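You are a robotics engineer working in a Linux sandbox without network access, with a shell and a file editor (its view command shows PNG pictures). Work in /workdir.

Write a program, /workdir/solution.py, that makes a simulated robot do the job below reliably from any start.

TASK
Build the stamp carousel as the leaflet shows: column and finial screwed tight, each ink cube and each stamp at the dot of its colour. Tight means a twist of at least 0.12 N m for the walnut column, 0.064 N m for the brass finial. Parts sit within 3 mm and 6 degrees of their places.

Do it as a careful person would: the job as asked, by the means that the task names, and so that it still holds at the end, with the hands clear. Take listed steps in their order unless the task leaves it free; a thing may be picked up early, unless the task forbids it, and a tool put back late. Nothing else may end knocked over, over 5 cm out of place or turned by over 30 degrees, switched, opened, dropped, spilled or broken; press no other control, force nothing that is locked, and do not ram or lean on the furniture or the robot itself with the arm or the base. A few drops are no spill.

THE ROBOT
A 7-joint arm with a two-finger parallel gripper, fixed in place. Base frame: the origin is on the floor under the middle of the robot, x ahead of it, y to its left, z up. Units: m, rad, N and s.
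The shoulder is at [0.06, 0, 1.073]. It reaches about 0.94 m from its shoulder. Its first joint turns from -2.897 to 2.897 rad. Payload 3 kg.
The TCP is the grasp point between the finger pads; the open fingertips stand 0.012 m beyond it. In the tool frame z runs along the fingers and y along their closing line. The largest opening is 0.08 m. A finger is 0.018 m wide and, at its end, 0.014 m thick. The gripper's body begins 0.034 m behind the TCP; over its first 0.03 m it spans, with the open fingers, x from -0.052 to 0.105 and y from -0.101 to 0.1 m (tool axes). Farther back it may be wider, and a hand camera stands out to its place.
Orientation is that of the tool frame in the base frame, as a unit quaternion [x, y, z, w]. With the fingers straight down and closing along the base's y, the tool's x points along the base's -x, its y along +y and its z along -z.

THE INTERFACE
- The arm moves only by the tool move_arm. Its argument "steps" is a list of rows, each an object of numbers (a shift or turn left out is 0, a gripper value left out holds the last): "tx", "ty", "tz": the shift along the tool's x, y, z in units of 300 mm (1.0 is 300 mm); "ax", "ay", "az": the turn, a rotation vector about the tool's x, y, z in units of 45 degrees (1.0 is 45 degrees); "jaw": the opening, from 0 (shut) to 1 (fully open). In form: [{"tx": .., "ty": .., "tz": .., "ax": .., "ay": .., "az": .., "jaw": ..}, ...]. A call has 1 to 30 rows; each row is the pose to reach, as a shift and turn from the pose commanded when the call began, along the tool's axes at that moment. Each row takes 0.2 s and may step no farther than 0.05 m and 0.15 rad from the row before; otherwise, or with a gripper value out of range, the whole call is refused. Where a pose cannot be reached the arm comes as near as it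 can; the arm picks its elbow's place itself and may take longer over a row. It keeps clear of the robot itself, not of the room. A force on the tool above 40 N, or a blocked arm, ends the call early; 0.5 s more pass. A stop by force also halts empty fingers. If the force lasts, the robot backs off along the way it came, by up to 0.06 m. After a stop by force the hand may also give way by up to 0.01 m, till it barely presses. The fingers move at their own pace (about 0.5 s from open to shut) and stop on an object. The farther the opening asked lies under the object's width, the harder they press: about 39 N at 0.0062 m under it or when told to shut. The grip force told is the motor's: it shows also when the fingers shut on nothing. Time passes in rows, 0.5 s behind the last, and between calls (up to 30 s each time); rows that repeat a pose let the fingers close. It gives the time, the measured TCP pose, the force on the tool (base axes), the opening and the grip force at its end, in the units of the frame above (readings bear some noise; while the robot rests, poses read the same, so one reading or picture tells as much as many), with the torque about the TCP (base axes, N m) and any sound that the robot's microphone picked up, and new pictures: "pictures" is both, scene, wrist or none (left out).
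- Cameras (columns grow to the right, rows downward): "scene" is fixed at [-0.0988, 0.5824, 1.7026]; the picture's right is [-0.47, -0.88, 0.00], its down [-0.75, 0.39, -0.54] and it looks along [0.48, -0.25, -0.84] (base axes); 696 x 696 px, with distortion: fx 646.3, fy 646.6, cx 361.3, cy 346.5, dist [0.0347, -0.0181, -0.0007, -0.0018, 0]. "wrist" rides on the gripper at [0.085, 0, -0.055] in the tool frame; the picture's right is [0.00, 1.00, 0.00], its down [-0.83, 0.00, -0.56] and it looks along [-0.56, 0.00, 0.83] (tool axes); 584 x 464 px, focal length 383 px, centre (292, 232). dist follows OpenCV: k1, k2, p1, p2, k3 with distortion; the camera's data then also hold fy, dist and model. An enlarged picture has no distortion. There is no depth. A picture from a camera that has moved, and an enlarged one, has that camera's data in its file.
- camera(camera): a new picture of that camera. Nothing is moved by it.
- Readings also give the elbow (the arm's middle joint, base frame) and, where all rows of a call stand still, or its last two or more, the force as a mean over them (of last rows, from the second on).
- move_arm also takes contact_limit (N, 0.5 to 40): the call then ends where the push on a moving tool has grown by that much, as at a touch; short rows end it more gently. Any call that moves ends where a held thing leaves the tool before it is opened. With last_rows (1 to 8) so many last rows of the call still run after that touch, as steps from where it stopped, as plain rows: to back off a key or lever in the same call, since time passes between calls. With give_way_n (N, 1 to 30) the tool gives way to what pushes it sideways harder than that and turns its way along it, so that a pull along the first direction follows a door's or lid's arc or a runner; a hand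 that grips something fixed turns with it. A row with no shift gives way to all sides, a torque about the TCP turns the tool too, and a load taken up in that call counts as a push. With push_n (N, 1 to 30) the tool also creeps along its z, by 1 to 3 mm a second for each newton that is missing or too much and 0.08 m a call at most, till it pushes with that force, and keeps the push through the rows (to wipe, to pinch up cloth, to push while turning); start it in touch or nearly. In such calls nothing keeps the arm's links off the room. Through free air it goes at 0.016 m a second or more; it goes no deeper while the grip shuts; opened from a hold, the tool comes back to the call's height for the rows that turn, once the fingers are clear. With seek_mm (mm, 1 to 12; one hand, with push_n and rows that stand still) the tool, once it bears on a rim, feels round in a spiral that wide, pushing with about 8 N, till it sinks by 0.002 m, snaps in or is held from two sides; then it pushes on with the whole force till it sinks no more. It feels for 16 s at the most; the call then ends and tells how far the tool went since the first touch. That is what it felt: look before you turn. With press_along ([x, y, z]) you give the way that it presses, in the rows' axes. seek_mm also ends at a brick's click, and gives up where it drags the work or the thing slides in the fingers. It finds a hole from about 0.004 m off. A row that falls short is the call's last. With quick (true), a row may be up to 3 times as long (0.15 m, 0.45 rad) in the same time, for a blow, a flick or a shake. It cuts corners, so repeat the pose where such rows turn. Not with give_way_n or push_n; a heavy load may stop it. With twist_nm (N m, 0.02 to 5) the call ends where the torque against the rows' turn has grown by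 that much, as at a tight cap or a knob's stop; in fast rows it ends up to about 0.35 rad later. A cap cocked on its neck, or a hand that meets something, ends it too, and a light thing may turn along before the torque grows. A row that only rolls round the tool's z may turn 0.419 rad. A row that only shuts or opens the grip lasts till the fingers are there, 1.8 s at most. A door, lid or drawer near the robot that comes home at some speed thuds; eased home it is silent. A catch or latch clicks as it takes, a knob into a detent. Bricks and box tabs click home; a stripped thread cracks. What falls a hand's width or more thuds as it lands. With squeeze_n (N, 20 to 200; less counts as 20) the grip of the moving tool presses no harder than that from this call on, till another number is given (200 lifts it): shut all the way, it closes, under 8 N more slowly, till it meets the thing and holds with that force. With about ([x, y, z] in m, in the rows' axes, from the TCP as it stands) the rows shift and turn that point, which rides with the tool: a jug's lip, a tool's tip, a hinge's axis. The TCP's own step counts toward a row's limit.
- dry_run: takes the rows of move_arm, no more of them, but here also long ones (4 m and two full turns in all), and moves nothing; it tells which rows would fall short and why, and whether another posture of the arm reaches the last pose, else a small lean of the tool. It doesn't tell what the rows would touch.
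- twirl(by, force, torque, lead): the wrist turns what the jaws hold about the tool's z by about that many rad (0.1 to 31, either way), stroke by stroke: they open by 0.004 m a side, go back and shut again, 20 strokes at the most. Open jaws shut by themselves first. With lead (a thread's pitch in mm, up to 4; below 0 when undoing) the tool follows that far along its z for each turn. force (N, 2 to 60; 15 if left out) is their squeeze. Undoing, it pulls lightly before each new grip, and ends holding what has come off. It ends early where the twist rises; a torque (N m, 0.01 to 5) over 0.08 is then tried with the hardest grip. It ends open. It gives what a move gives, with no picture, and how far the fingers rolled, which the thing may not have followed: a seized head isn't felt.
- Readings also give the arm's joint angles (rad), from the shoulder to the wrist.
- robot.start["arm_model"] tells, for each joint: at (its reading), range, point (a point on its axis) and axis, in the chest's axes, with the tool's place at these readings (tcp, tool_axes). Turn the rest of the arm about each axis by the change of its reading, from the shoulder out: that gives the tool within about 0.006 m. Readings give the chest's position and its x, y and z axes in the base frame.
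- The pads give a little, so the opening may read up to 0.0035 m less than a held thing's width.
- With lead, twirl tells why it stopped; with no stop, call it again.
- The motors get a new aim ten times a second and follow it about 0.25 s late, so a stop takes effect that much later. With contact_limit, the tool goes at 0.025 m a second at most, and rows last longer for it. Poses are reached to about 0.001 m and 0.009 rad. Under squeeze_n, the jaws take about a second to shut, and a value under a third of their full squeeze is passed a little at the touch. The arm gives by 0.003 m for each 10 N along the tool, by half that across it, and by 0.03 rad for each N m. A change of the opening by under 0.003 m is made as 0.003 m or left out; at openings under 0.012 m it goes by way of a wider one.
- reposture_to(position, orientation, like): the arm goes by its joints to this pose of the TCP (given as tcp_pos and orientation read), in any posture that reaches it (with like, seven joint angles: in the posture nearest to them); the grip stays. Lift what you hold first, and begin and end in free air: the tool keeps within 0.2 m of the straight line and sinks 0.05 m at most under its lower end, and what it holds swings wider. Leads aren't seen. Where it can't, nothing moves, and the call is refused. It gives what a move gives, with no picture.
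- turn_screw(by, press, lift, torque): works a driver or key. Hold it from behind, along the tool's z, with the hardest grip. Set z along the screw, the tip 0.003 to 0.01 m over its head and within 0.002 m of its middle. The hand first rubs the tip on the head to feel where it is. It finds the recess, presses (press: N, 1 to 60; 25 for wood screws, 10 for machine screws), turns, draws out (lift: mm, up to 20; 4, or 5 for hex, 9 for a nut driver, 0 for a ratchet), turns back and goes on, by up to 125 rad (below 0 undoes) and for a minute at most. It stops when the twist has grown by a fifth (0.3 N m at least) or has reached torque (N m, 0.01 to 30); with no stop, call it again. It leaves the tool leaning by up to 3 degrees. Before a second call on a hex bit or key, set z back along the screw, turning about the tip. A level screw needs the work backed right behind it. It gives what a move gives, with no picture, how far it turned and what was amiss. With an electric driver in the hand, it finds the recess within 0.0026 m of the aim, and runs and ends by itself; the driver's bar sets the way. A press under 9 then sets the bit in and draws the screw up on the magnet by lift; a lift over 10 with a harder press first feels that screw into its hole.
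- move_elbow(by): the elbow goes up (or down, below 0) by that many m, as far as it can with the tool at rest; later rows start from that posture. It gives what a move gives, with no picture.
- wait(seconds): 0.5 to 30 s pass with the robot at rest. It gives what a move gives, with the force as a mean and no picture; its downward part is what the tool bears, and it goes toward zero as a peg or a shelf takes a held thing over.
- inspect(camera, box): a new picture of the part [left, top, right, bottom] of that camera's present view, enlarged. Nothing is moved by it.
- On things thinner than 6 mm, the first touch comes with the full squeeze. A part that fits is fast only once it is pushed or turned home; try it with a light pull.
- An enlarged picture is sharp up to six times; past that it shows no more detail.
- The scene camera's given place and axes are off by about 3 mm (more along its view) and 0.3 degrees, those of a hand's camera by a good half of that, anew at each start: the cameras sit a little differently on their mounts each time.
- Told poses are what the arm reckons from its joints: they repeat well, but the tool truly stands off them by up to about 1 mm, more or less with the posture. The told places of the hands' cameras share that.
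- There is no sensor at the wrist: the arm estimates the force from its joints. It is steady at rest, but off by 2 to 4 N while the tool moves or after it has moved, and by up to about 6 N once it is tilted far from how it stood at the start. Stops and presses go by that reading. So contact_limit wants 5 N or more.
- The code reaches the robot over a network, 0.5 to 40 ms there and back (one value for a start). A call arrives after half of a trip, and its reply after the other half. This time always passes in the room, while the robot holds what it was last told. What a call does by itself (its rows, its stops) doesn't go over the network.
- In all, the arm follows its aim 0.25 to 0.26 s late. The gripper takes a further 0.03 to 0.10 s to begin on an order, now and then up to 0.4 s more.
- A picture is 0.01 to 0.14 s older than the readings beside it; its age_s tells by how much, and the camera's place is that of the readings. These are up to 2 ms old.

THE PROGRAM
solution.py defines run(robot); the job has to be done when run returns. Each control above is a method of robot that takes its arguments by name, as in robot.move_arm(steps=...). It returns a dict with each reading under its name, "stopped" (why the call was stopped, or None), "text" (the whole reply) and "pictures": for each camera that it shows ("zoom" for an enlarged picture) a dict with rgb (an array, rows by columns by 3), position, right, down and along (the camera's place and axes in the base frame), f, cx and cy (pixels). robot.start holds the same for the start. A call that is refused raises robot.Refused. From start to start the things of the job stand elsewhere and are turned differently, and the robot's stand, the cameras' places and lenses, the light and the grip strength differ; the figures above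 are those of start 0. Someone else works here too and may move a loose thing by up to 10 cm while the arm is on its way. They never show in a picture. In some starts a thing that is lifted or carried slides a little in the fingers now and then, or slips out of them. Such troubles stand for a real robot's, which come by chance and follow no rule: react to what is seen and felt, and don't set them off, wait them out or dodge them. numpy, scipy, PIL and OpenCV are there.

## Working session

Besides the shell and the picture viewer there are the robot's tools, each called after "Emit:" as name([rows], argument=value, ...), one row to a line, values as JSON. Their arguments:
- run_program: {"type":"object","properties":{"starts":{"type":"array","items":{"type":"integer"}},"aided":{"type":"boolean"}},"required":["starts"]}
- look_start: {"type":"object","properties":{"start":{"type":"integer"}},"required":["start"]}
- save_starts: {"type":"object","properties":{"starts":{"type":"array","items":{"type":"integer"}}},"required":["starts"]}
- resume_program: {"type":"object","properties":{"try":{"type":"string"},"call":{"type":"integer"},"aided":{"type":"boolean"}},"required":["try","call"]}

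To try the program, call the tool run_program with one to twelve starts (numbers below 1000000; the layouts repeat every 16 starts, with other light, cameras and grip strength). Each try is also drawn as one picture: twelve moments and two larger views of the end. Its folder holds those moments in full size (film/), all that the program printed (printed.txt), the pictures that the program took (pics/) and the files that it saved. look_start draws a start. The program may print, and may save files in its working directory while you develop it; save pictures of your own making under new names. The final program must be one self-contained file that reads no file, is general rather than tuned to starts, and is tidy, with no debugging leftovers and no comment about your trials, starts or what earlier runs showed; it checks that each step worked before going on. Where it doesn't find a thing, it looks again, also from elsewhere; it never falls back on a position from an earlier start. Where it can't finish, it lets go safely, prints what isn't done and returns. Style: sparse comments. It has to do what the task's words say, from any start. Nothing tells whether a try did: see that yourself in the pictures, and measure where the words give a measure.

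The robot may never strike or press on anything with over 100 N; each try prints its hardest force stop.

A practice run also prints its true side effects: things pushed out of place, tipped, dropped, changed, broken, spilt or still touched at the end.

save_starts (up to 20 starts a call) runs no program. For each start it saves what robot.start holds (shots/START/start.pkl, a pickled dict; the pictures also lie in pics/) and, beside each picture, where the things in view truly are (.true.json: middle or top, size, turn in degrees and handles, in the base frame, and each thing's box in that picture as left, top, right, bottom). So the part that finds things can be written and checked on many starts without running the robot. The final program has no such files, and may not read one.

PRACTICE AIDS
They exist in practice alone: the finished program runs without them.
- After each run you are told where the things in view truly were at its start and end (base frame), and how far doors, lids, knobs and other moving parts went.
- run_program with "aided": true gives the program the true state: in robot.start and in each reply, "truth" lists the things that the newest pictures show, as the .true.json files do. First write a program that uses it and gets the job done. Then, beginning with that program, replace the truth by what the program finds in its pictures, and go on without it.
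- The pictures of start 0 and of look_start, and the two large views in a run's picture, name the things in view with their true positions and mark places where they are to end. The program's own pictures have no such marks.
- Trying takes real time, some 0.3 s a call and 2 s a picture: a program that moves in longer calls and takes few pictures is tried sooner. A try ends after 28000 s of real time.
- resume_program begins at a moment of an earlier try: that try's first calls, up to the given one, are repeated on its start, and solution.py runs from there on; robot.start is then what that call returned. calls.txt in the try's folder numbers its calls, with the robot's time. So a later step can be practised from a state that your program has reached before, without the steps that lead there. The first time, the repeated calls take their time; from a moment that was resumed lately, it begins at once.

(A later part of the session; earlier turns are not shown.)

```bash
cd /workdir; wc -l dev/src/*; cut -c1-190 runs/011_start2/log.txt | sed -n '1,62p'
```

```text
  246 dev/src/a_geometry.py
  145 dev/src/b_arm.py
  286 dev/src/c_vision.py
  226 dev/src/d_bench.py
  171 dev/src/e_plan.py
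  285 dev/src/f_worker.py
  211 dev/src/g_job.py
 1570 total
   0    0.0 STEP survey
   1    0.9     move_arm [447.3 231.8 995.7] F [0.0, 0.0, 0.0] q [ 0.5 -0.2  0.   2.5  0.   0.8  0.5] op 0.0801 ["joints allow a turn about the tool's z of: [1.571, -4.189]"]
   4    2.0     move_arm [ 446.8  231.1 1074. ] F [0.3, 1.6, 0.4] q [ 0.5 -0.3  0.   2.4  0.   1.1  0.5] op 0.0801 ["joints allow a turn about the tool's z of: [1.571, -4.363]"]
   5    5.5     move_arm [ 543.8  439.9 1073.3] F [0.7, 1.2, 0.1] q [ 0.7  0.5  0.2  1.4 -0.3  1.5 -0.7] op 0.0801 ["joints allow a turn about the tool's z of: [2.967, -3.142]"]
   7    8.3     move_arm [ 274.4  439.9 1072.8] F [-0.7, 0.6, -0.4] q [ 0.8 -0.   0.4  2.  -0.1  1.4 -0.4] op 0.0801 ["joints allow a turn about the tool's z of: [2.443, -3.142]"]
   8    9.1     move_elbow [ 274.4  439.9 1072.8] F [-0.6, 0.7, -0.5] q [ 0.8 -0.   0.4  2.  -0.1  1.4 -0.4] op 0.0801 ['out of reach, approached as far as the arm can: row 1']
  10   11.1     move_arm [   2.3  440.  1074.6] F [0.6, 0.1, -0.7] q [ 1.  -0.2  0.6  2.2  0.1  1.4  0. ] op 0.0801 ["joints allow a turn about the tool's z of: [2.094, -3.665]"]
  11   11.9     move_elbow [   3.2  440.  1074.6] F [1.1, -0.6, -1.3] q [ 1.  -0.2  0.6  2.2  0.1  1.4  0. ] op 0.0801 ['out of reach, approached as far as the arm can: row 1']
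  12   11.9   accept foot e0.62 c0.71 [272.3 548.2 762.8] tilt 0.0 yaw -0.0  ERR [-3.7  2.2 -1.2] ttilt 0
  13   11.9   accept wheel e0.70 c0.48 [-89.9 591.7 760. ] tilt 0.0 yaw 0.6  ERR [-2.9  1.7  1. ] ttilt 0
  13   11.9   accept yellow stamp e0.65 c0.65 [587.7 533.8 778.9] tilt 0.0 yaw 2.6  ERR [-3.3  2.8 -2.1] ttilt 0
  13   11.9   accept orange stamp e0.61 c0.68 [505.8 438.6 779.3] tilt 0.0 yaw -4.3  ERR [-2.2  2.6 -1.7] ttilt 0
  13   11.9   accept pink stamp e0.70 c0.64 [582.3 613.6 779.6] tilt 0.0 yaw -1.9  ERR [-3.7  2.6 -1.4] ttilt 0
  13   11.9   accept purple stamp e0.67 c0.57 [517.7 564.5 779.1] tilt 0.0 yaw -2.8  ERR [-3.3  2.5 -1.9] ttilt 0
  13   11.9   accept blue stamp e0.70 c0.65 [486.9 639.7 778.3] tilt 0.0 yaw -1.9  ERR [-4.1  3.7 -2.7] ttilt 0
  13   11.9   accept green stamp e0.56 c0.70 [632.6 456.8 780.4] tilt 0.0 yaw -4.6  ERR [-3.4  1.8 -0.6] ttilt 0
  13   11.9   accept black cube e0.67 c0.62 [137.3 477.6 758.4] tilt 0.0 yaw 83.9  ERR [-3.7  1.6 -0.6] ttilt 0
  13   11.9   accept blue cube e0.77 c0.74 [137.4 622.7 758.8] tilt 0.0 yaw 8.1  ERR [-3.6  1.7 -0.2] ttilt 0
  13   11.9   accept green cube e0.61 c0.69 [129.2 409.  758.3] tilt 6.5 yaw 52.9  ERR [-3.8  2.  -0.7] ttilt 0
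  13   11.9   accept red cube e0.67 c0.65 [137.4 553.  759.1] tilt 4.9 yaw 7.5  ERR [-3.6  2.   0.1] ttilt 0
  13   11.9   accept walnut column e0.69 c0.35 [407.5 607.7 809.8] tilt 0.0 yaw 7.1  ERR [-3.5  1.7 -1.2] ttilt 0
  13   11.9   accept brass finial e0.65 c0.46 [408.  426.2 756.1] tilt 0.0 yaw 1.4  ERR [-4.   2.2 -2.9] ttilt 0
  14   20.3     move_arm [ 227.8  558.2 1073.6] F [0.5, 1.4, 0.1] q [ 0.8  0.1  0.5  1.9 -0.1  1.1  1.6] op 0.0801 ["joints allow a turn about the tool's z of: [0.524, -5.236]"]
  15   21.6     move_arm [228.9 559.8 901.3] F [0.9, 0.6, 0.3] q [ 0.9  0.4  0.4  2.1 -0.2  0.7  1.7] op 0.0801 ["joints allow a turn about the tool's z of: [0.524, -5.76]"]
  16   22.5     move_elbow [228.5 558.9 900.3] F [1.3, 0.3, -0.2] q [ 0.9  0.4  0.4  2.1 -0.2  0.7  1.7] op 0.0801 ['out of reach, approached as far as the arm can: row 1']
  18   23.3     move_arm [228.9 558.5 906.8] F [1.0, 0.0, -1.2] q [ 0.9  0.3  0.4  2.1 -0.2  0.7  1.7] op 0.0801 ["joints allow a turn about the tool's z of: [0.524, -5.76]"]
  19   25.6     move_arm [282.8 553.5 907.6] F [1.1, -0.3, 0.2] q [ 0.7  0.6  0.5  1.7 -0.   1.2  0.7] op 0.0801 ["joints allow a turn about the tool's z of: [1.571, -4.887]"]
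  20   26.6     move_elbow [282.8 553.4 907.6] F [1.3, 0.8, -1.2] q [0.8 0.5 0.4 1.7 0.1 1.2 0.7] op 0.0801 ['out of reach, approached as far as the arm can: row 1']
  22   29.0     move_arm [255.  507.  907.5] F [1.5, 0.6, 0.1] q [ 0.7  0.3  0.5  2.2 -0.2  0.7  0.2] op 0.0801 ["joints allow a turn about the tool's z of: [1.92, -4.363]"]
  23   29.8     move_arm [254.5 507.2 900.1] F [0.5, 0.0, -0.3] q [ 0.7  0.3  0.5  2.2 -0.2  0.7  0.2] op 0.0801 ["joints allow a turn about the tool's z of: [1.92, -4.363]"]
  24   30.6     move_elbow [254.4 507.3 900.3] F [0.5, 0.1, -0.4] q [ 0.7  0.3  0.5  2.2 -0.2  0.7  0.2] op 0.0801 ['out of reach, approached as far as the arm can: row 1']
  26   33.0     move_arm [303.4 471.9 900.3] F [0.9, 1.0, -0.6] q [ 0.3  0.2  0.7  2.4  0.2  0.4 -1.1] op 0.0801 ["joints allow a turn about the tool's z of: [3.316, -3.491]"]
  27   33.9     move_arm [304.2 472.3 880.7] F [0.1, 0.3, 1.3] q [ 0.4  0.3  0.7  2.4  0.2  0.3 -1.1] op 0.0801 ["joints allow a turn about the tool's z of: [3.491, -3.491]"]
  28   34.7     move_elbow [304.3 472.2 880.8] F [0.2, 0.3, 1.3] q [ 0.3  0.3  0.7  2.4  0.2  0.3 -1.1] op 0.0801 ['out of reach, approached as far as the arm can: row 1']
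  30   35.5     move_arm [304.2 472.1 900.2] F [-0.2, -0.3, -0.1] q [ 0.3  0.2  0.7  2.4  0.2  0.4 -1.1] op 0.0801 ["joints allow a turn about the tool's z of: [3.316, -3.491]"]
  31   37.6     move_arm [312.4 527.6 900.9] F [0.0, -0.4, -0.7] q [ 0.5  0.4  0.6  2.1 -0.3  0.8 -1.3] op 0.0801 ["joints allow a turn about the tool's z of: [3.665, -2.793]"]
  32   38.8     move_elbow [312.4 527.7 901. ] F [0.6, 0.7, -0.5] q [ 0.8  0.4  0.3  2.1 -0.2  0.7 -1.4] op 0.0801 ['out of reach, approached as far as the arm can: row 1']
  34   39.6     move_arm [312.5 527.4 906.7] F [-0.1, 0.9, -1.2] q [ 0.8  0.3  0.3  2.1 -0.2  0.7 -1.4] op 0.0801 ["joints allow a turn about the tool's z of: [3.665, -2.793]"]
  35   41.9     move_arm [261.2 546.4 906.4] F [0.3, 0.5, -0.4] q [ 1.   0.3  0.3  2.2 -0.8  0.6 -1.5] op 0.0801 ["joints allow a turn about the tool's z of: [3.665, -2.269]"]
  37   44.3     move_arm [299.2 584.1 906.8] F [0.1, 0.0, -0.2] q [ 0.7  0.5  0.5  1.9 -0.3  0.8 -2.7] op 0.0801 ["joints allow a turn about the tool's z of: [5.411, -1.396]"]
  38   45.0     move_arm [298.7 584.4 900.7] F [0.5, 0.6, 0.2] q [ 0.7  0.5  0.5  1.9 -0.3  0.8 -2.7] op 0.0801 ["joints allow a turn about the tool's z of: [5.411, -1.396]"]
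  39   46.1     move_elbow [298.4 584.1 899.9] F [0.3, 0.6, 0.0] q [ 0.9  0.5  0.3  1.9 -0.2  0.8 -2.8] op 0.0801 ['out of reach, approached as far as the arm can: row 1']
  40   46.1  mount [-2.6 -0.1 -2.1] [ 4.1 -2.   0.2] [276.  545.9 764.3] tilt 0.0 yaw 0.1  ERR [ 0.  -0.1  0.3] ttilt 0
  41   46.1 STEP seat_cube black cube
  42   48.3     move_arm [298.4 584.1 899.9] F [0.3, 0.7, 0.0] q [ 0.9  0.5  0.3  1.9 -0.2  0.8 -2.8] op 0.0801 ["joints allow a turn about the tool's z of: [5.411, -1.396]"]
  43   51.5     move_arm [139.2 476.6 899.9] F [0.5, 0.5, 0.2] q [ 1.2  0.1  0.2  2.5 -0.   0.6 -1. ] op 0.0801 ["joints allow a turn about the tool's z of: [3.142, -2.618]"]
  44   52.4     move_arm [139.6 476.6 827.3] F [0.7, 0.9, 0.1] q [ 1.2  0.3  0.2  2.4 -0.1  0.4 -1. ] op 0.0801 ["joints allow a turn about the tool's z of: [3.491, -3.316]"]
  46   54.6     move_arm [140.  476.6 827.4] F [-0.7, 0.3, 0.3] q [ 1.4  0.3 -0.   2.5  0.   0.4 -0.1] op 0.0801 ["joints allow a turn about the tool's z of: [2.618, -4.363]"]
  47   54.6   accept black cube e0.74 c0.24 [141.3 476.  760.3] tilt 0.0 yaw 84.0  ERR [0.3 0.  1.3] ttilt 0
  47   54.6  take black cube 14 pitch 0 lean 0
  48   55.7     move_arm [141.3 475.9 830.3] F [-0.1, 0.9, 0.0] q [ 1.4  0.3 -0.   2.4  0.   0.4 -0.1] op 0.0451 ["joints allow a turn about the tool's z of: [2.618, -4.363]"]
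  49   58.6     move_arm [141.5 476.3 770.8] F [1.2, 1.0, 0.1] q [ 1.4  0.4  0.   2.4 -0.   0.3 -0.1] op 0.0451 ["joints allow a turn about the tool's z of: [2.618, -4.363]"]
  50   59.8     move_arm [141.6 476.2 770.8] F [1.3, 1.0, 0.1] q [ 1.4  0.4  0.   2.4 -0.   0.3 -0.1] op 0.0311 ["joints allow a turn about the tool's z of: [2.618, -4.363]"]
  51   60.9     move_arm [141.1 476.  792.7] F [0.3, 1.2, -1.5] q [ 1.4  0.4 -0.   2.4  0.   0.3 -0.1] op 0.0311 ["joints allow a turn about the tool's z of: [2.618, -4.363]"]
  51   60.9   opening 0.0311 25.0
  52   61.9     move_arm [140.9 475.9 828.5] F [0.7, -0.1, -1.1] q [ 1.4  0.3 -0.   2.5  0.   0.4 -0.1] op 0.0311 ["joints allow a turn about the tool's z of: [2.618, -4.363]"]
  53   63.4     move_arm [231.7 590.3 827.2] F [0.7, -0.1, -0.6] q [ 1.3  0.6 -0.   2.   0.   0.6 -0.3] op 0.0311 ["joints allow a turn about the tool's z of: [2.967, -4.014]"]
  54   63.4   load black cube e0.89 d [-0.5 -0.7  0.5] rot [ 0.  -0.4 -0. ] p [-0.2 -0.6 21.5] [232.3 590.5 816.2] tilt 0.6 yaw 89.9  ERR [0.3 0.5 0.2] ttilt 0
  55   63.4   accept foot e0.74 c0.13 [275.8 545.1 765.2] tilt 0.0 yaw 0.1  ERR [-0.2 -0.9  1.2] ttilt 0
  55   63.4  FIND foot
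  56   63.4   accept foot e0.00 c0.00 None
  57   66.2     move_arm [ 232.2  590.  1072.6] F [0.6, 0.0, 0.1] q [ 1.2  0.2  0.   1.8 -0.   1.1 -0.3] op 0.0311 ["joints allow a turn about the tool's z of: [2.443, -3.316]"]
```

```bash
cd /workdir; cat > dev/lg <<'E'
#!/bin/bash
# lg RUN [from to]: condensed log
grep -v -e 'joints allow a turn about the tool.s z of: \[[-0-9., ]*\]"\]$' -e move_elbow /workdir/runs/$1/log.txt | sed -e 's/"joints allow[^"]*",\? \?//' -e 's/the commanded pose now lies.*//' -e 's/the force on the tool changed by as much as was asked/TOUCH/' -e 's/  */ /g' | awk -v a=${2:-0} -v b=${3:-99999} '$1>=a && $1<=b' | cut -c1-${W:-170}
E
chmod +x dev/lg; dev/lg 011_start2 55 330 | grep -v "accept foot"| head -70
```

```text
 55 63.4 FIND foot
 66 79.9 load black cube e0.88 d [-0.1 -0. 0.3] rot [-0.1 0.1 0.1] p [-0.3 -0.6 21.8] [231.4 589.6 817.5] tilt 0.1 yaw 90.1 ERR [0.4 0.6 0.5] ttilt 0
 73 86.7 move_arm [231.3 589.9 782.7] F [0.6, 0.8, 0.9] q [ 1.3 0.6 -0. 1.9 0. 0.6 -0.3] op 0.0311 ["stopped in row 7: TOUCH; 
 73 86.7 lowered to -1.7
 79 93.5 accept black cube e0.55 c-0.00 [230.8 590.3 772.2] tilt 14.0 yaw 89.4 ERR [-0.2 1.3 1.2] ttilt 0
 79 93.5 TROUBLE the black cube is not in its place
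 81 96.3 FIND black cube
 82 96.3 accept black cube e0.66 c0.04 [315.4 585.3 788.1] tilt 180.0 yaw 179.9 ERR [84.4 -3.7 17.1] ttilt 0
 89 103.8 accept black cube e0.67 c0.56 [231.6 589.7 769.9] tilt 0.0 yaw 89.9 ERR [ 0.6 0.7 -1.1] ttilt 0
 95 113.4 accept blue cube e0.73 c0.72 [141.7 620.7 759.8] tilt 0.0 yaw 7.9 ERR [ 0.7 -0.3 0.8] ttilt 0
 95 113.4 take blue cube 14 pitch 0 lean 0
 99 120.0 opening 0.0311 25.3
 99 120.0 put_aside 0
 103 123.7 load blue cube e0.70 d [ 0.1 -0.5 0.5] rot [-0.1 1.2 -0.1] p [ 0.2 -0.4 21.3] [ 34. 458.4 780.1] tilt 1.4 yaw 60.2 ERR [0. 0.4 0.1] ttilt 0
 105 126.5 move_arm [ 34.3 455.7 770.6] F [0.7, 0.8, 0.2] q [ 1.5 0.4 0.1 2.5 -0.1 0.2 -0.9] op 0.0311 ["stopped in row 6: TOUCH; 
 105 126.5 lowered to -0.1
 112 134.5 accept red cube e0.76 c0.71 [141.5 551.2 759.3] tilt 0.0 yaw 8.0 ERR [0.5 0.2 0.3] ttilt 0
 112 134.5 take red cube 14 pitch 0 lean 0
 120 144.4 opening 0.0311 25.0
 120 144.4 put_aside 0
 122 145.6 load red cube e0.77 d [-0.4 -0.1 -0.5] rot [-0. -0.3 -0. ] p [ 0. -0.4 21.1] [ 94.5 557.7 781.7] tilt 0.3 yaw 29.7 ERR [0.5 0.7 0.7] ttilt 0
 124 148.6 move_arm [ 93.7 555.7 770.3] F [0.5, -0.4, 0.8] q [ 1.5 0.6 0. 2.2 -0. 0.4 -0.6] op 0.0311 ["stopped in row 6: TOUCH; 
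 124 148.6 lowered to -0.2
 126 151.1 TROUBLE the hand cannot get at the black cube
 128 154.3 FIND black cube
 129 154.3 accept black cube e0.30 c0.04 [187.5 532.2 766.2] tilt 98.0 yaw 170.3 ERR [-43.5 -56.8 -4.8] ttilt 0
 136 162.0 accept black cube e0.68 c0.59 [231.5 589. 770.6] tilt 0.0 yaw 90.7 ERR [ 0.5 -0. -0.4] ttilt 0
 142 171.8 accept black cube e0.71 c0.06 [231.8 589.4 771.9] tilt 0.0 yaw 90.0 ERR [0.8 0.4 0.9] ttilt 0
 142 171.8 FIND black cube
 143 171.8 accept black cube e0.61 c0.09 [233.4 500.3 772.7] tilt 172.8 yaw -178.3 ERR [ 2.4 -88.7 1.7] ttilt 0
 151 180.9 accept black cube e0.68 c0.58 [231.9 589.1 770.2] tilt 0.0 yaw 90.6 ERR [ 0.9 0.1 -0.8] ttilt 0
 151 180.9 TROUBLE the hand cannot get at the black cube
 153 184.5 FIND black cube
 154 184.5 accept black cube e0.61 c0.50 [235.2 585.2 777.2] tilt 0.0 yaw -0.2 ERR [ 4.2 -3.8 6.2] ttilt 0
 160 193.8 accept black cube e0.71 c0.03 [231.8 588.7 772.4] tilt 0.0 yaw 0.0 ERR [ 0.8 -0.3 1.4] ttilt 0
 160 193.8 FIND black cube
 161 193.8 accept black cube e0.62 c0.03 [233.4 500.1 772.5] tilt 174.9 yaw -177.7 ERR [ 2.4 -88.9 1.5] ttilt 0
 170 203.9 accept black cube e0.60 c0.55 [232. 586. 775.3] tilt 3.6 yaw 91.5 ERR [ 1. -3. 4.3] ttilt 0
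 176 213.4 accept black cube e0.73 c0.02 [231.8 589.4 771.7] tilt 0.0 yaw 90.2 ERR [0.8 0.4 0.7] ttilt 0
 176 213.4 FIND black cube
 177 213.4 accept black cube e0.71 c0.04 [233.2 500.1 769.1] tilt 9.7 yaw 89.4 ERR [ 2.2 -88.9 -1.9] ttilt 0
 185 224.1 accept black cube e0.58 c0.57 [232.1 586.8 774.5] tilt 0.0 yaw 90.6 ERR [ 1.1 -2.2 3.5] ttilt 0
 191 232.9 accept black cube e0.69 c0.02 [231.6 589.3 772.2] tilt 0.0 yaw 90.1 ERR [0.6 0.3 1.2] ttilt 0
 191 232.9 FIND black cube
 192 232.9 accept black cube e0.64 c0.02 [233.8 500. 771.4] tilt 12.4 yaw 2.0 ERR [ 2.8 -89. 0.4] ttilt 0
 201 243.9 accept black cube e0.58 c0.56 [232. 589.2 776.3] tilt 0.0 yaw 2.7 ERR [1. 0.2 5.3] ttilt 0
 207 254.3 accept black cube e0.70 c0.03 [231.6 589.2 772.6] tilt 0.0 yaw 0.1 ERR [0.6 0.2 1.6] ttilt 0
 207 254.3 FIND black cube
 208 254.3 accept black cube e0.61 c0.03 [233.8 500. 771.8] tilt 10.3 yaw 1.3 ERR [ 2.8 -89. 0.8] ttilt 0
 217 264.2 accept black cube e0.68 c0.55 [231.4 589. 770.5] tilt 0.0 yaw 0.7 ERR [ 0.4 -0. -0.5] ttilt 0
 223 272.0 accept black cube e0.73 c0.02 [231.5 589.1 771.5] tilt 0.0 yaw 0.0 ERR [0.5 0.1 0.5] ttilt 0
 223 272.0 FIND black cube
 224 272.0 accept black cube e0.00 c0.00 None
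 233 284.4 accept black cube e0.58 c0.60 [232.3 586.8 774.3] tilt 0.0 yaw 90.2 ERR [ 1.3 -2.2 3.3] ttilt 0
 239 293.2 accept black cube e0.71 c0.04 [231.5 589.2 772.4] tilt 0.0 yaw 90.1 ERR [0.5 0.2 1.4] ttilt 0
 239 293.2 FIND black cube
 240 293.2 accept black cube e0.67 c0.03 [233.5 499.7 770.6] tilt 13.2 yaw 0.6 ERR [ 2.5 -89.3 -0.4] ttilt 0
 248 303.8 accept black cube e0.69 c0.58 [231.5 588.8 771. ] tilt 0.0 yaw 90.0 ERR [ 0.5 -0.2 -0. ] ttilt 0
 254 312.7 accept black cube e0.70 c0.04 [231.4 589.3 772.3] tilt 0.0 yaw 89.9 ERR [0.4 0.3 1.3] ttilt 0
 254 312.7 FIND black cube
 255 312.7 accept black cube e0.61 c0.02 [234.8 501. 778.1] tilt 173.9 yaw -177.4 ERR [ 3.8 -88. 7.1] ttilt 0
 262 320.8 accept black cube e0.56 c0.57 [233. 587.8 779.1] tilt 3.5 yaw 3.3 ERR [ 2. -1.2 8.1] ttilt 0
 268 328.8 accept black cube e0.76 c0.03 [231.9 589. 772.3] tilt 0.0 yaw 0.0 ERR [0.9 0. 1.3] ttilt 0
 268 328.8 FIND black cube
 269 328.8 accept black cube e0.13 c0.02 [264.1 559.3 778.3] tilt 180.0 yaw 178.4 ERR [ 33.1 -29.7 7.3] ttilt 0
 277 337.7 accept black cube e0.57 c0.57 [232. 589.3 776.5] tilt 0.0 yaw 2.1 ERR [1. 0.3 5.5] ttilt 0
 283 345.6 accept black cube e0.71 c0.03 [231.9 589.2 772.9] tilt 0.0 yaw 0.1 ERR [0.9 0.2 1.9] ttilt 0
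 283 345.6 FIND black cube
 284 345.6 accept black cube e0.70 c0.03 [234. 500.2 770.9] tilt 10.7 yaw 90.6 ERR [ 3. -88.8 -0.1] ttilt 0
 292 355.7 accept black cube e0.56 c0.57 [232.5 586.8 774. ] tilt 0.0 yaw 90.1 ERR [ 1.5 -2.2 3. ] ttilt 0
```

```bash
cd /workdir/dev; wc -l src/*.py tail.py; cat build.sh; cat lg; cat src/a_geometry.py src/b_arm.py
```

```text
  246 src/a_geometry.py
  145 src/b_arm.py
  286 src/c_vision.py
  226 src/d_bench.py
  171 src/e_plan.py
  285 src/f_worker.py
  211 src/g_job.py
   68 tail.py
 1638 total
#!/bin/bash
cd /workdir; cat dev/src/[a-z]_*.py > dev/core.py
if [ "$1" = final ]; then cp dev/core.py solution.py; else cat dev/core.py dev/tail.py $1 > solution.py; fi
#!/bin/bash
# lg RUN [from to]: condensed log
grep -v -e 'joints allow a turn about the tool.s z of: \[[-0-9., ]*\]"\]$' -e move_elbow /workdir/runs/$1/log.txt | sed -e 's/"joints allow[^"]*",\? \?//' -e 's/the commanded pose now lies.*//' -e 's/the force on the tool changed by as much as was asked/TOUCH/' -e 's/  */ /g' | awk -v a=${2:-0} -v b=${3:-99999} '$1>=a && $1<=b' | cut -c1-${W:-170}
"""Builds the stamp carousel: ink cubes, column, wheel, finial and stamps, in the leaflet's order."""
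import itertools

import cv2
import numpy as np
from scipy.spatial import ConvexHull
from scipy.spatial.transform import Rotation

MM = 1e-3
X, Y, Z = np.eye(3)
norm = np.linalg.norm


class Trouble(Exception):
    """A step did not work out; it may be tried again."""


# ---------------------------------------------------------------- geometry

def turn(vector):
    angle = norm(vector)
    if angle < 1e-12:
        return np.eye(3)
    x, y, z = np.asarray(vector) / angle
    k = np.array([[0, -z, y], [z, 0, -x], [-y, x, 0]])
    return np.eye(3) + np.sin(angle) * k + (1 - np.cos(angle)) * k @ k


def turn_vector(R):
    return Rotation.from_matrix(R).as_rotvec()


def unit(v):
    return v / (norm(v, axis=-1, keepdims=True) + 1e-12)


def angle_between(a, b):
    return np.arccos(np.clip(unit(a) @ unit(b), -1, 1))


def swing(a, b):
    """The least turn vector that takes direction a to direction b."""
    return unit(np.cross(a, b)) * angle_between(a, b)


def wrap(angle, period=2 * np.pi):
    return (angle + period / 2) % period - period / 2


def heading(v):
    return np.arctan2(v[1], v[0])


def level(angle):
    return np.array([np.cos(angle), np.sin(angle), 0.0])


def tool_down(yaw):
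    """Fingers straight down, with the tool's x (the camera's side) heading along yaw."""
    return turn(Z * yaw) @ np.diag([1.0, -1.0, -1.0])


class Pose:
    def __init__(self, p, R=None):
        self.p = np.array(p, float)
        self.R = np.eye(3) if R is None else R

    def __matmul__(self, other):
        return Pose(self.place(other.p), self.R @ other.R)

    def __add__(self, shift):
        return Pose(self.p + shift, self.R)

    def inverse(self):
        return Pose(-self.p @ self.R, self.R.T)

    def place(self, points):
        return self.p + points @ self.R.T

    def local(self, points):
        return (points - self.p) @ self.R

    def turned(self, vector, about):
        R = turn(vector)
        return Pose(about + R @ (self.p - about), R @ self.R)

    @property
    def axis(self):
        return self.R[:, 2]

    @property
    def yaw(self):
        return heading(self.R[:, 0])

    @property
    def tilt(self):
        return angle_between(self.axis, Z)


# ---------------------------------------------------------------- shapes of the kit (in mm)

def ring(r, z, centre=(0, 0), n=36):
    a = np.arange(n) * 2 * np.pi / n
    return np.c_[centre[0] + r * np.cos(a), centre[1] + r * np.sin(a), np.full(n, z)]


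def square(half, z, centre=(0, 0)):
    return np.array([(centre[0] + half * x, centre[1] + half * y, z) for x, y in ((1, 1), (-1, 1), (-1, -1), (1, -1))])


def lathe(*profile):
    return np.vstack([ring(r, z) for r, z in profile])


def block(xs, ys, zs):
    return np.array(list(itertools.product(xs, ys, zs)), float)


def closed(points):
    return np.vstack([points, points[:1]])


def along_line(line, spacing):
    """Evenly spaced points of a polyline, with its direction there."""
    length = np.r_[0, np.cumsum(norm(np.diff(line, axis=0), axis=1))]
    n = max(2, int(round(length[-1] / spacing)))
    at = (np.arange(n) + 0.5) * length[-1] / n
    i = np.clip(np.searchsorted(length, at) - 1, 0, len(line) - 2)
    direction = unit(line[i + 1] - line[i])
    return line[i] + direction * (at - length[i])[:, None], direction


class Shape:
    """Convex pieces, and the creases and printed edges that show on them."""

    def __init__(self, pieces, creases=(), spacing=2.0):
        self.pieces = [piece * MM for piece in pieces]
        hulls = [ConvexHull(piece) for piece in self.pieces]
        self.planes = [np.unique(np.round(hull.equations, 6), axis=0) for hull in hulls]
        self.corners = np.vstack(self.pieces)
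        low, high = self.corners.min(0), self.corners.max(0)
        self.middle = (low + high) / 2
        self.radius = norm(self.corners - self.middle, axis=1).max()
        lines = [along_line(line * MM, spacing * MM) for line in creases]
        self.creases = [np.vstack([line[k] for line in lines] + [np.zeros((0, 3))]) for k in (0, 1)]
        wires = np.vstack([self.corners] + [
            along_line(hull.points[pair], 4 * MM)[0]
            for hull in hulls for face in hull.simplices for pair in (face[:2], face[1:], face[::2])])
        self.skin = wires[np.unique(np.round(wires / (4 * MM)), axis=0, return_index=True)[1]]

    def gap(self, points):
        return np.min([(points @ planes[:, :3].T + planes[:, 3]).max(1) for planes in self.planes], axis=0)

    def hides(self, points, eye, shrink=0.3 * MM):
        """Which of the points lie behind or inside the shape, as seen from the eye."""
        hidden = np.zeros(len(points), bool)
        for planes in self.planes:
            height = points @ planes[:, :3].T + planes[:, 3] + shrink
            slope = (eye - points) @ planes[:, :3].T
            at = -height / np.where(abs(slope) < 1e-12, 1e-12, slope)
            enters = np.where(slope < 0, at, 0).max(1)
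            leaves = np.where(slope < 0, 1, at).min(1)
            hidden |= np.maximum(enters, 0) < np.minimum(leaves, 1)
        return hidden


def rings(*circles):
    return [closed(ring(r, z)) for r, z in circles]


def rounded_box(half, low, high, r):
    points = []
    for up, around in itertools.product(np.radians([0, 45, 90]), np.radians([0, 45, 90])):
        x, y = half - r + r * np.cos(up) * np.array([np.cos(around), np.sin(around)])
        rise = r * (1 - np.sin(up))
        points.append(block((-x, x), (-y, y), (low + rise, high - rise)))
    return np.unique(np.round(np.vstack(points), 6), axis=0)


RECESSES = [(44, 44), (-44, 44), (-44, -44), (44, -44)]
FOOT_TOP, RECESS_FLOOR, STUD_TOP = 18 * MM, 12.5 * MM, 30 * MM
COLUMN_SHOULDER, COLUMN_TOP, FINIAL_SEAT = 95 * MM, 125 * MM, 116.3 * MM
WHEEL_DISC, STAMP_RADIUS, KNOB_UNDERSIDE, STAMP_LIFT = 5 * MM, 60 * MM, 44 * MM, 9 * MM


def foot_shape():
    slab = block((-75, 75), (-75, 75), (0, 12.4))
    bars = [(-72, -60.75), (-27.25, 27.25), (60.75, 72)]
    plate = [block(bar, (-72, 72), (12, 18)) for bar in bars] + [block((-72, 72), bar, (12, 18)) for bar in bars]
    creases = [closed(square(71.9, 18))]
    for centre in RECESSES:
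        creases += [closed(square(16.75, 18, centre)), closed(ring(10.9, 12.6, centre))]
    return Shape([slab, *plate, lathe((4, 18), (4, 29), (2.9, 30))], creases, 3.0)


def wheel_shape():
    rim = np.radians(np.linspace(4.6, 55.4, 7))
    sector = [(79.6 * np.cos(a), 79.6 * np.sin(a)) for a in rim] + [(10.8, 6.25)]
    sector = np.array([(x, y, z) for x, y in sector for z in (0, 5)])
    notch = np.array([(73, 6.25, 5), (53, 6.25, 5), (53, -6.25, 5), (73, -6.25, 5)])
    pieces, creases = [lathe((53, 0), (53, 5)), lathe((15, 5), (15, 19), (14, 20))], rings((6.4, 20), (15, 5.1))
    for k in range(6):
        R = turn(Z * k * np.pi / 3)
        pieces.append(sector @ R.T)
        creases += [notch @ R.T, closed(ring(8.45, 5.2, (34, 0))) @ R.T]
    return Shape(pieces, creases, 2.5)


SHAPES = {
    "foot": foot_shape(),
    "wheel": wheel_shape(),
    "cube": Shape([rounded_box(16, 10, 21, 1.2), rounded_box(15.5, 0, 11, 1.0)], [closed(square(15.8, 20.2))]),
    "stamp": Shape([lathe((16, 1), (16, 12), (5, 17)), lathe((5, 16), (5, 45)),
                    lathe((9, 44), (12, 47), (12, 58.5), (8, 64))], rings((16, 12), (5, 17), (8, 64))),
    "column": Shape([lathe((14, 0), (14, 4), (11, 7)), lathe((11, 6), (11, 89)), lathe((11, 88), (14, 92), (14, 95)),
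                     lathe((6, 94), (6, 115), (4.5, 116.5)), lathe((3, 116), (3, 124), (2, 125))],
                    rings((14, 4), (14, 95), (6, 95), (6, 115))),
    "finial": Shape([lathe((9, 0), (13, 4), (13, 16), (8, 21))], rings((9, 0), (13, 4), (13, 16), (8, 21))),
    "peg": Shape([lathe((4, 0), (4, 13))]),
}
BOARD_HALF, BOARD_THICKNESS, MAT_HALF_WIDTH = np.array([380, 135]) * MM, 9 * MM, 130 * MM
LEAFLET_FRONT = 245 * MM


# ---------------------------------------------------------------- shape of the hand (tool frame, mm)

HAND_BODY = [block((-22, 22), (-103, 103), (-60, -34)), block((-31, 31), (-106, 106), (-118, -55)),
             block((-53, -28), (-18, 18), (-84, -44)), block((20, 85), (-10, 10), (-102, -68)),
             block((76, 110), (-14, 14), (-85, -49)), block((-46, 46), (-95, 95), (-165, -110))]


def finger_blocks(opening):
    half = opening / 2 / MM
    parts = (((-9, 9), (0, 14.5), (-6, 12)), ((-10, 10), (3, 21), (-16, -6)), ((-11, 11), (8, 27), (-35, -16)))
    return [block(xs, side * (half + np.array(ys)), zs) for side in (-1, 1) for xs, ys, zs in parts]


def finger_shape(opening):
    half = opening / 2 / MM
    pieces = []
    for side in (-1, 1):
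        pad = block((-9.3, 9.3), side * (half + np.array([0.6, 15])), (-6, 12.3))
        arm = np.vstack([block((-10, 10), side * (half + np.array([7, 15])), [-5]),
                         block((-11.5, 11.5), side * (half + np.array([13, 28])), (-35, -24))])
        pieces += [pad, arm]
    return Shape(pieces)


# ---------------------------------------------------------------- the arm

FELL_SHORT = "the arm fell short"


class Chain:
    """The arm's kinematics, for planning with the elbow on top."""
    FREE = [0, 1, 3, 4, 5, 6]
    MARGIN = np.array([0.1, 0.1, 0.1, 0.07, 0.3, 0.15, 0.3])
    LEAST_BEND = 0.62

    def __init__(self, start):
        model = start["arm_model"]
        chest = Pose(start["chest position"], np.array(start["chest axes"], float).T)
        self.at = np.array(model["at"])
        self.points = chest.place(np.array(model["point"]))
        self.axes = unit(np.array(model["axis"]) @ chest.R.T)
        self.tool = Pose(start["tcp_pos"], Rotation.from_quat(start["orientation"]).as_matrix())
        self.shoulder = self.points[0]
        self.low, self.high = np.array(model["range"]).T + np.outer([1, -1], self.MARGIN)
        self.low[3] = self.LEAST_BEND

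    def forward(self, q):
        link, points, axes = Pose(np.zeros(3)), [], []
        for point, axis, change in zip(self.points, self.axes, q - self.at):
            points.append(link.place(point))
            axes.append(link.R @ axis)
            link = link.turned(axes[-1] * change, points[-1])
        return link @ self.tool, np.array(points), np.array(axes)

    def bearing(self, p):
        return heading(p - self.shoulder)

    def solve(self, pose, seed=None):
        """Joint angles for a tool pose, or None if it is not comfortably within reach."""
        wrist = pose.p - 0.21 * pose.axis
        if not 0.2 < norm(wrist - self.shoulder) < 0.81:
            return None
        if seed is None:
            bearing = self.bearing(wrist)
            q = np.array([bearing, 0.4, 0, 1.9, 0, 0.8, wrap(bearing + np.pi - lean_and_yaw(pose.R)[1] + 0.8) - 0.8])
        else:
            q = np.array(seed)
            q[2] = 0
        for _ in range(30):
            tool, points, axes = self.forward(q)
            error = np.r_[pose.p - tool.p, 0.3 * turn_vector(pose.R @ tool.R.T)]
            if norm(error) < 5e-4:
                return q if np.all((self.low < q) & (q < self.high)) else None
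            J = np.hstack([np.cross(axes, tool.p - points), 0.3 * axes]).T[:, self.FREE]
            step = J.T @ np.linalg.solve(J @ J.T + 1e-4 * np.eye(6), error)
            q[self.FREE] += step * min(1, 0.5 / abs(step).max())
            q[3] = max(q[3], self.LEAST_BEND - 0.08)
        return None


def lean_and_yaw(R):
    lean = swing(-Z, R[:, 2])
    return lean, heading(turn(-lean) @ R[:, 0])


def glide(a, b, yaw_hint=0.0, shift=0.045, angle=0.13):
    """Poses from a to b; of the ways round, the one whose change of yaw is nearest to the hint."""
    (lean_a, yaw_a), (lean_b, yaw_b) = lean_and_yaw(a.R), lean_and_yaw(b.R)
    change = yaw_hint + wrap(yaw_b - yaw_a - yaw_hint)
    n = int(max(norm(b.p - a.p) / shift, (abs(change) + norm(lean_b - lean_a)) / angle)) + 1
    return [Pose(a.p + (b.p - a.p) * t, turn(lean_a + (lean_b - lean_a) * t) @ tool_down(yaw_a + change * t))
            for t in np.arange(1, n + 1) / n]


class Arm:
    FULL_OPENING = 0.08

    def __init__(self, robot):
        self.robot = robot
        self.chain = Chain(robot.start)
        self.read(robot.start)

    def read(self, reply):
        self.reply = reply
        self.pose = Pose(reply["tcp_pos"], Rotation.from_quat(reply["orientation"]).as_matrix())
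        self.joints = np.array(reply["joint angles"])
        self.opening = reply["opening"]
        self.grip = reply["gripper_force"]
        return reply["stopped"]

    def follow(self, poses, opening=None, **options):
        """Runs through the poses; returns why the arm stopped early, if it did."""
        calls = -(-len(poses) // 22)
        size = -(-len(poses) // calls)
        for first in range(0, len(poses), size):
            rows = []
            for pose in poses[first:first + size]:
                step = self.pose.inverse() @ pose
                values = np.r_[step.p / 0.3, turn_vector(step.R) / (np.pi / 4)]
                rows.append(dict(zip(("tx", "ty", "tz", "ax", "ay", "az"), map(float, values))))
                if opening is not None:
                    rows[-1]["jaw"] = float(min(opening / self.FULL_OPENING, 1))
            stopped = self.read(self.robot.move_arm(steps=rows, pictures="none", **options))
            if stopped:
                return stopped
            if norm(self.pose.p - poses[first:first + size][-1].p) > 0.012:
                return FELL_SHORT
        return None

    def move(self, pose, shift=0.03, **options):
        return self.follow(glide(self.pose, pose, shift=shift), **options)

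    def settle(self, pose, within=0.35 * MM):
        for _ in range(4):
            if norm(self.pose.p - pose.p) < within and norm(turn_vector(pose.R @ self.pose.R.T)) < 0.006:
                break
            stopped = self.move(pose)
            if stopped:
                return stopped
        return None

    def creep(self, pose, limit=6, shift=2 * MM):
        """A slow, straight move that ends at a touch."""
        return self.move(pose, shift=shift, contact_limit=limit)

    def set_jaws(self, opening):
        row = {"jaw": float(min(opening / self.FULL_OPENING, 1))}
        self.read(self.robot.move_arm(steps=[row, row], pictures="none"))

    def raise_elbow(self):
        if abs(self.joints[2]) > 0.35:
            self.read(self.robot.move_elbow(by=0.3))

    def reposture(self, pose):
        joints = self.chain.solve(pose)
        like = {} if joints is None else {"like": joints.tolist()}
        return self.read(self.robot.reposture_to(
            position=pose.p.tolist(), orientation=Rotation.from_matrix(pose.R).as_quat().tolist(), **like))

    def seek(self):
        """Feels round for the hole that the load has just missed."""
        self.read(self.robot.move_arm(steps=[{"tz": 0.0}] * 3, push_n=6, seek_mm=3, pictures="none"))

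    def twirl(self, by, lead, torque):
        """Returns how far the fingers rolled, and whether they met that torque."""
        stopped = self.read(self.robot.twirl(by=by, lead=lead, torque=torque))
        return abs(self.reply.get("fingers rolled", 0)), "torque asked for" in (stopped or "")
```

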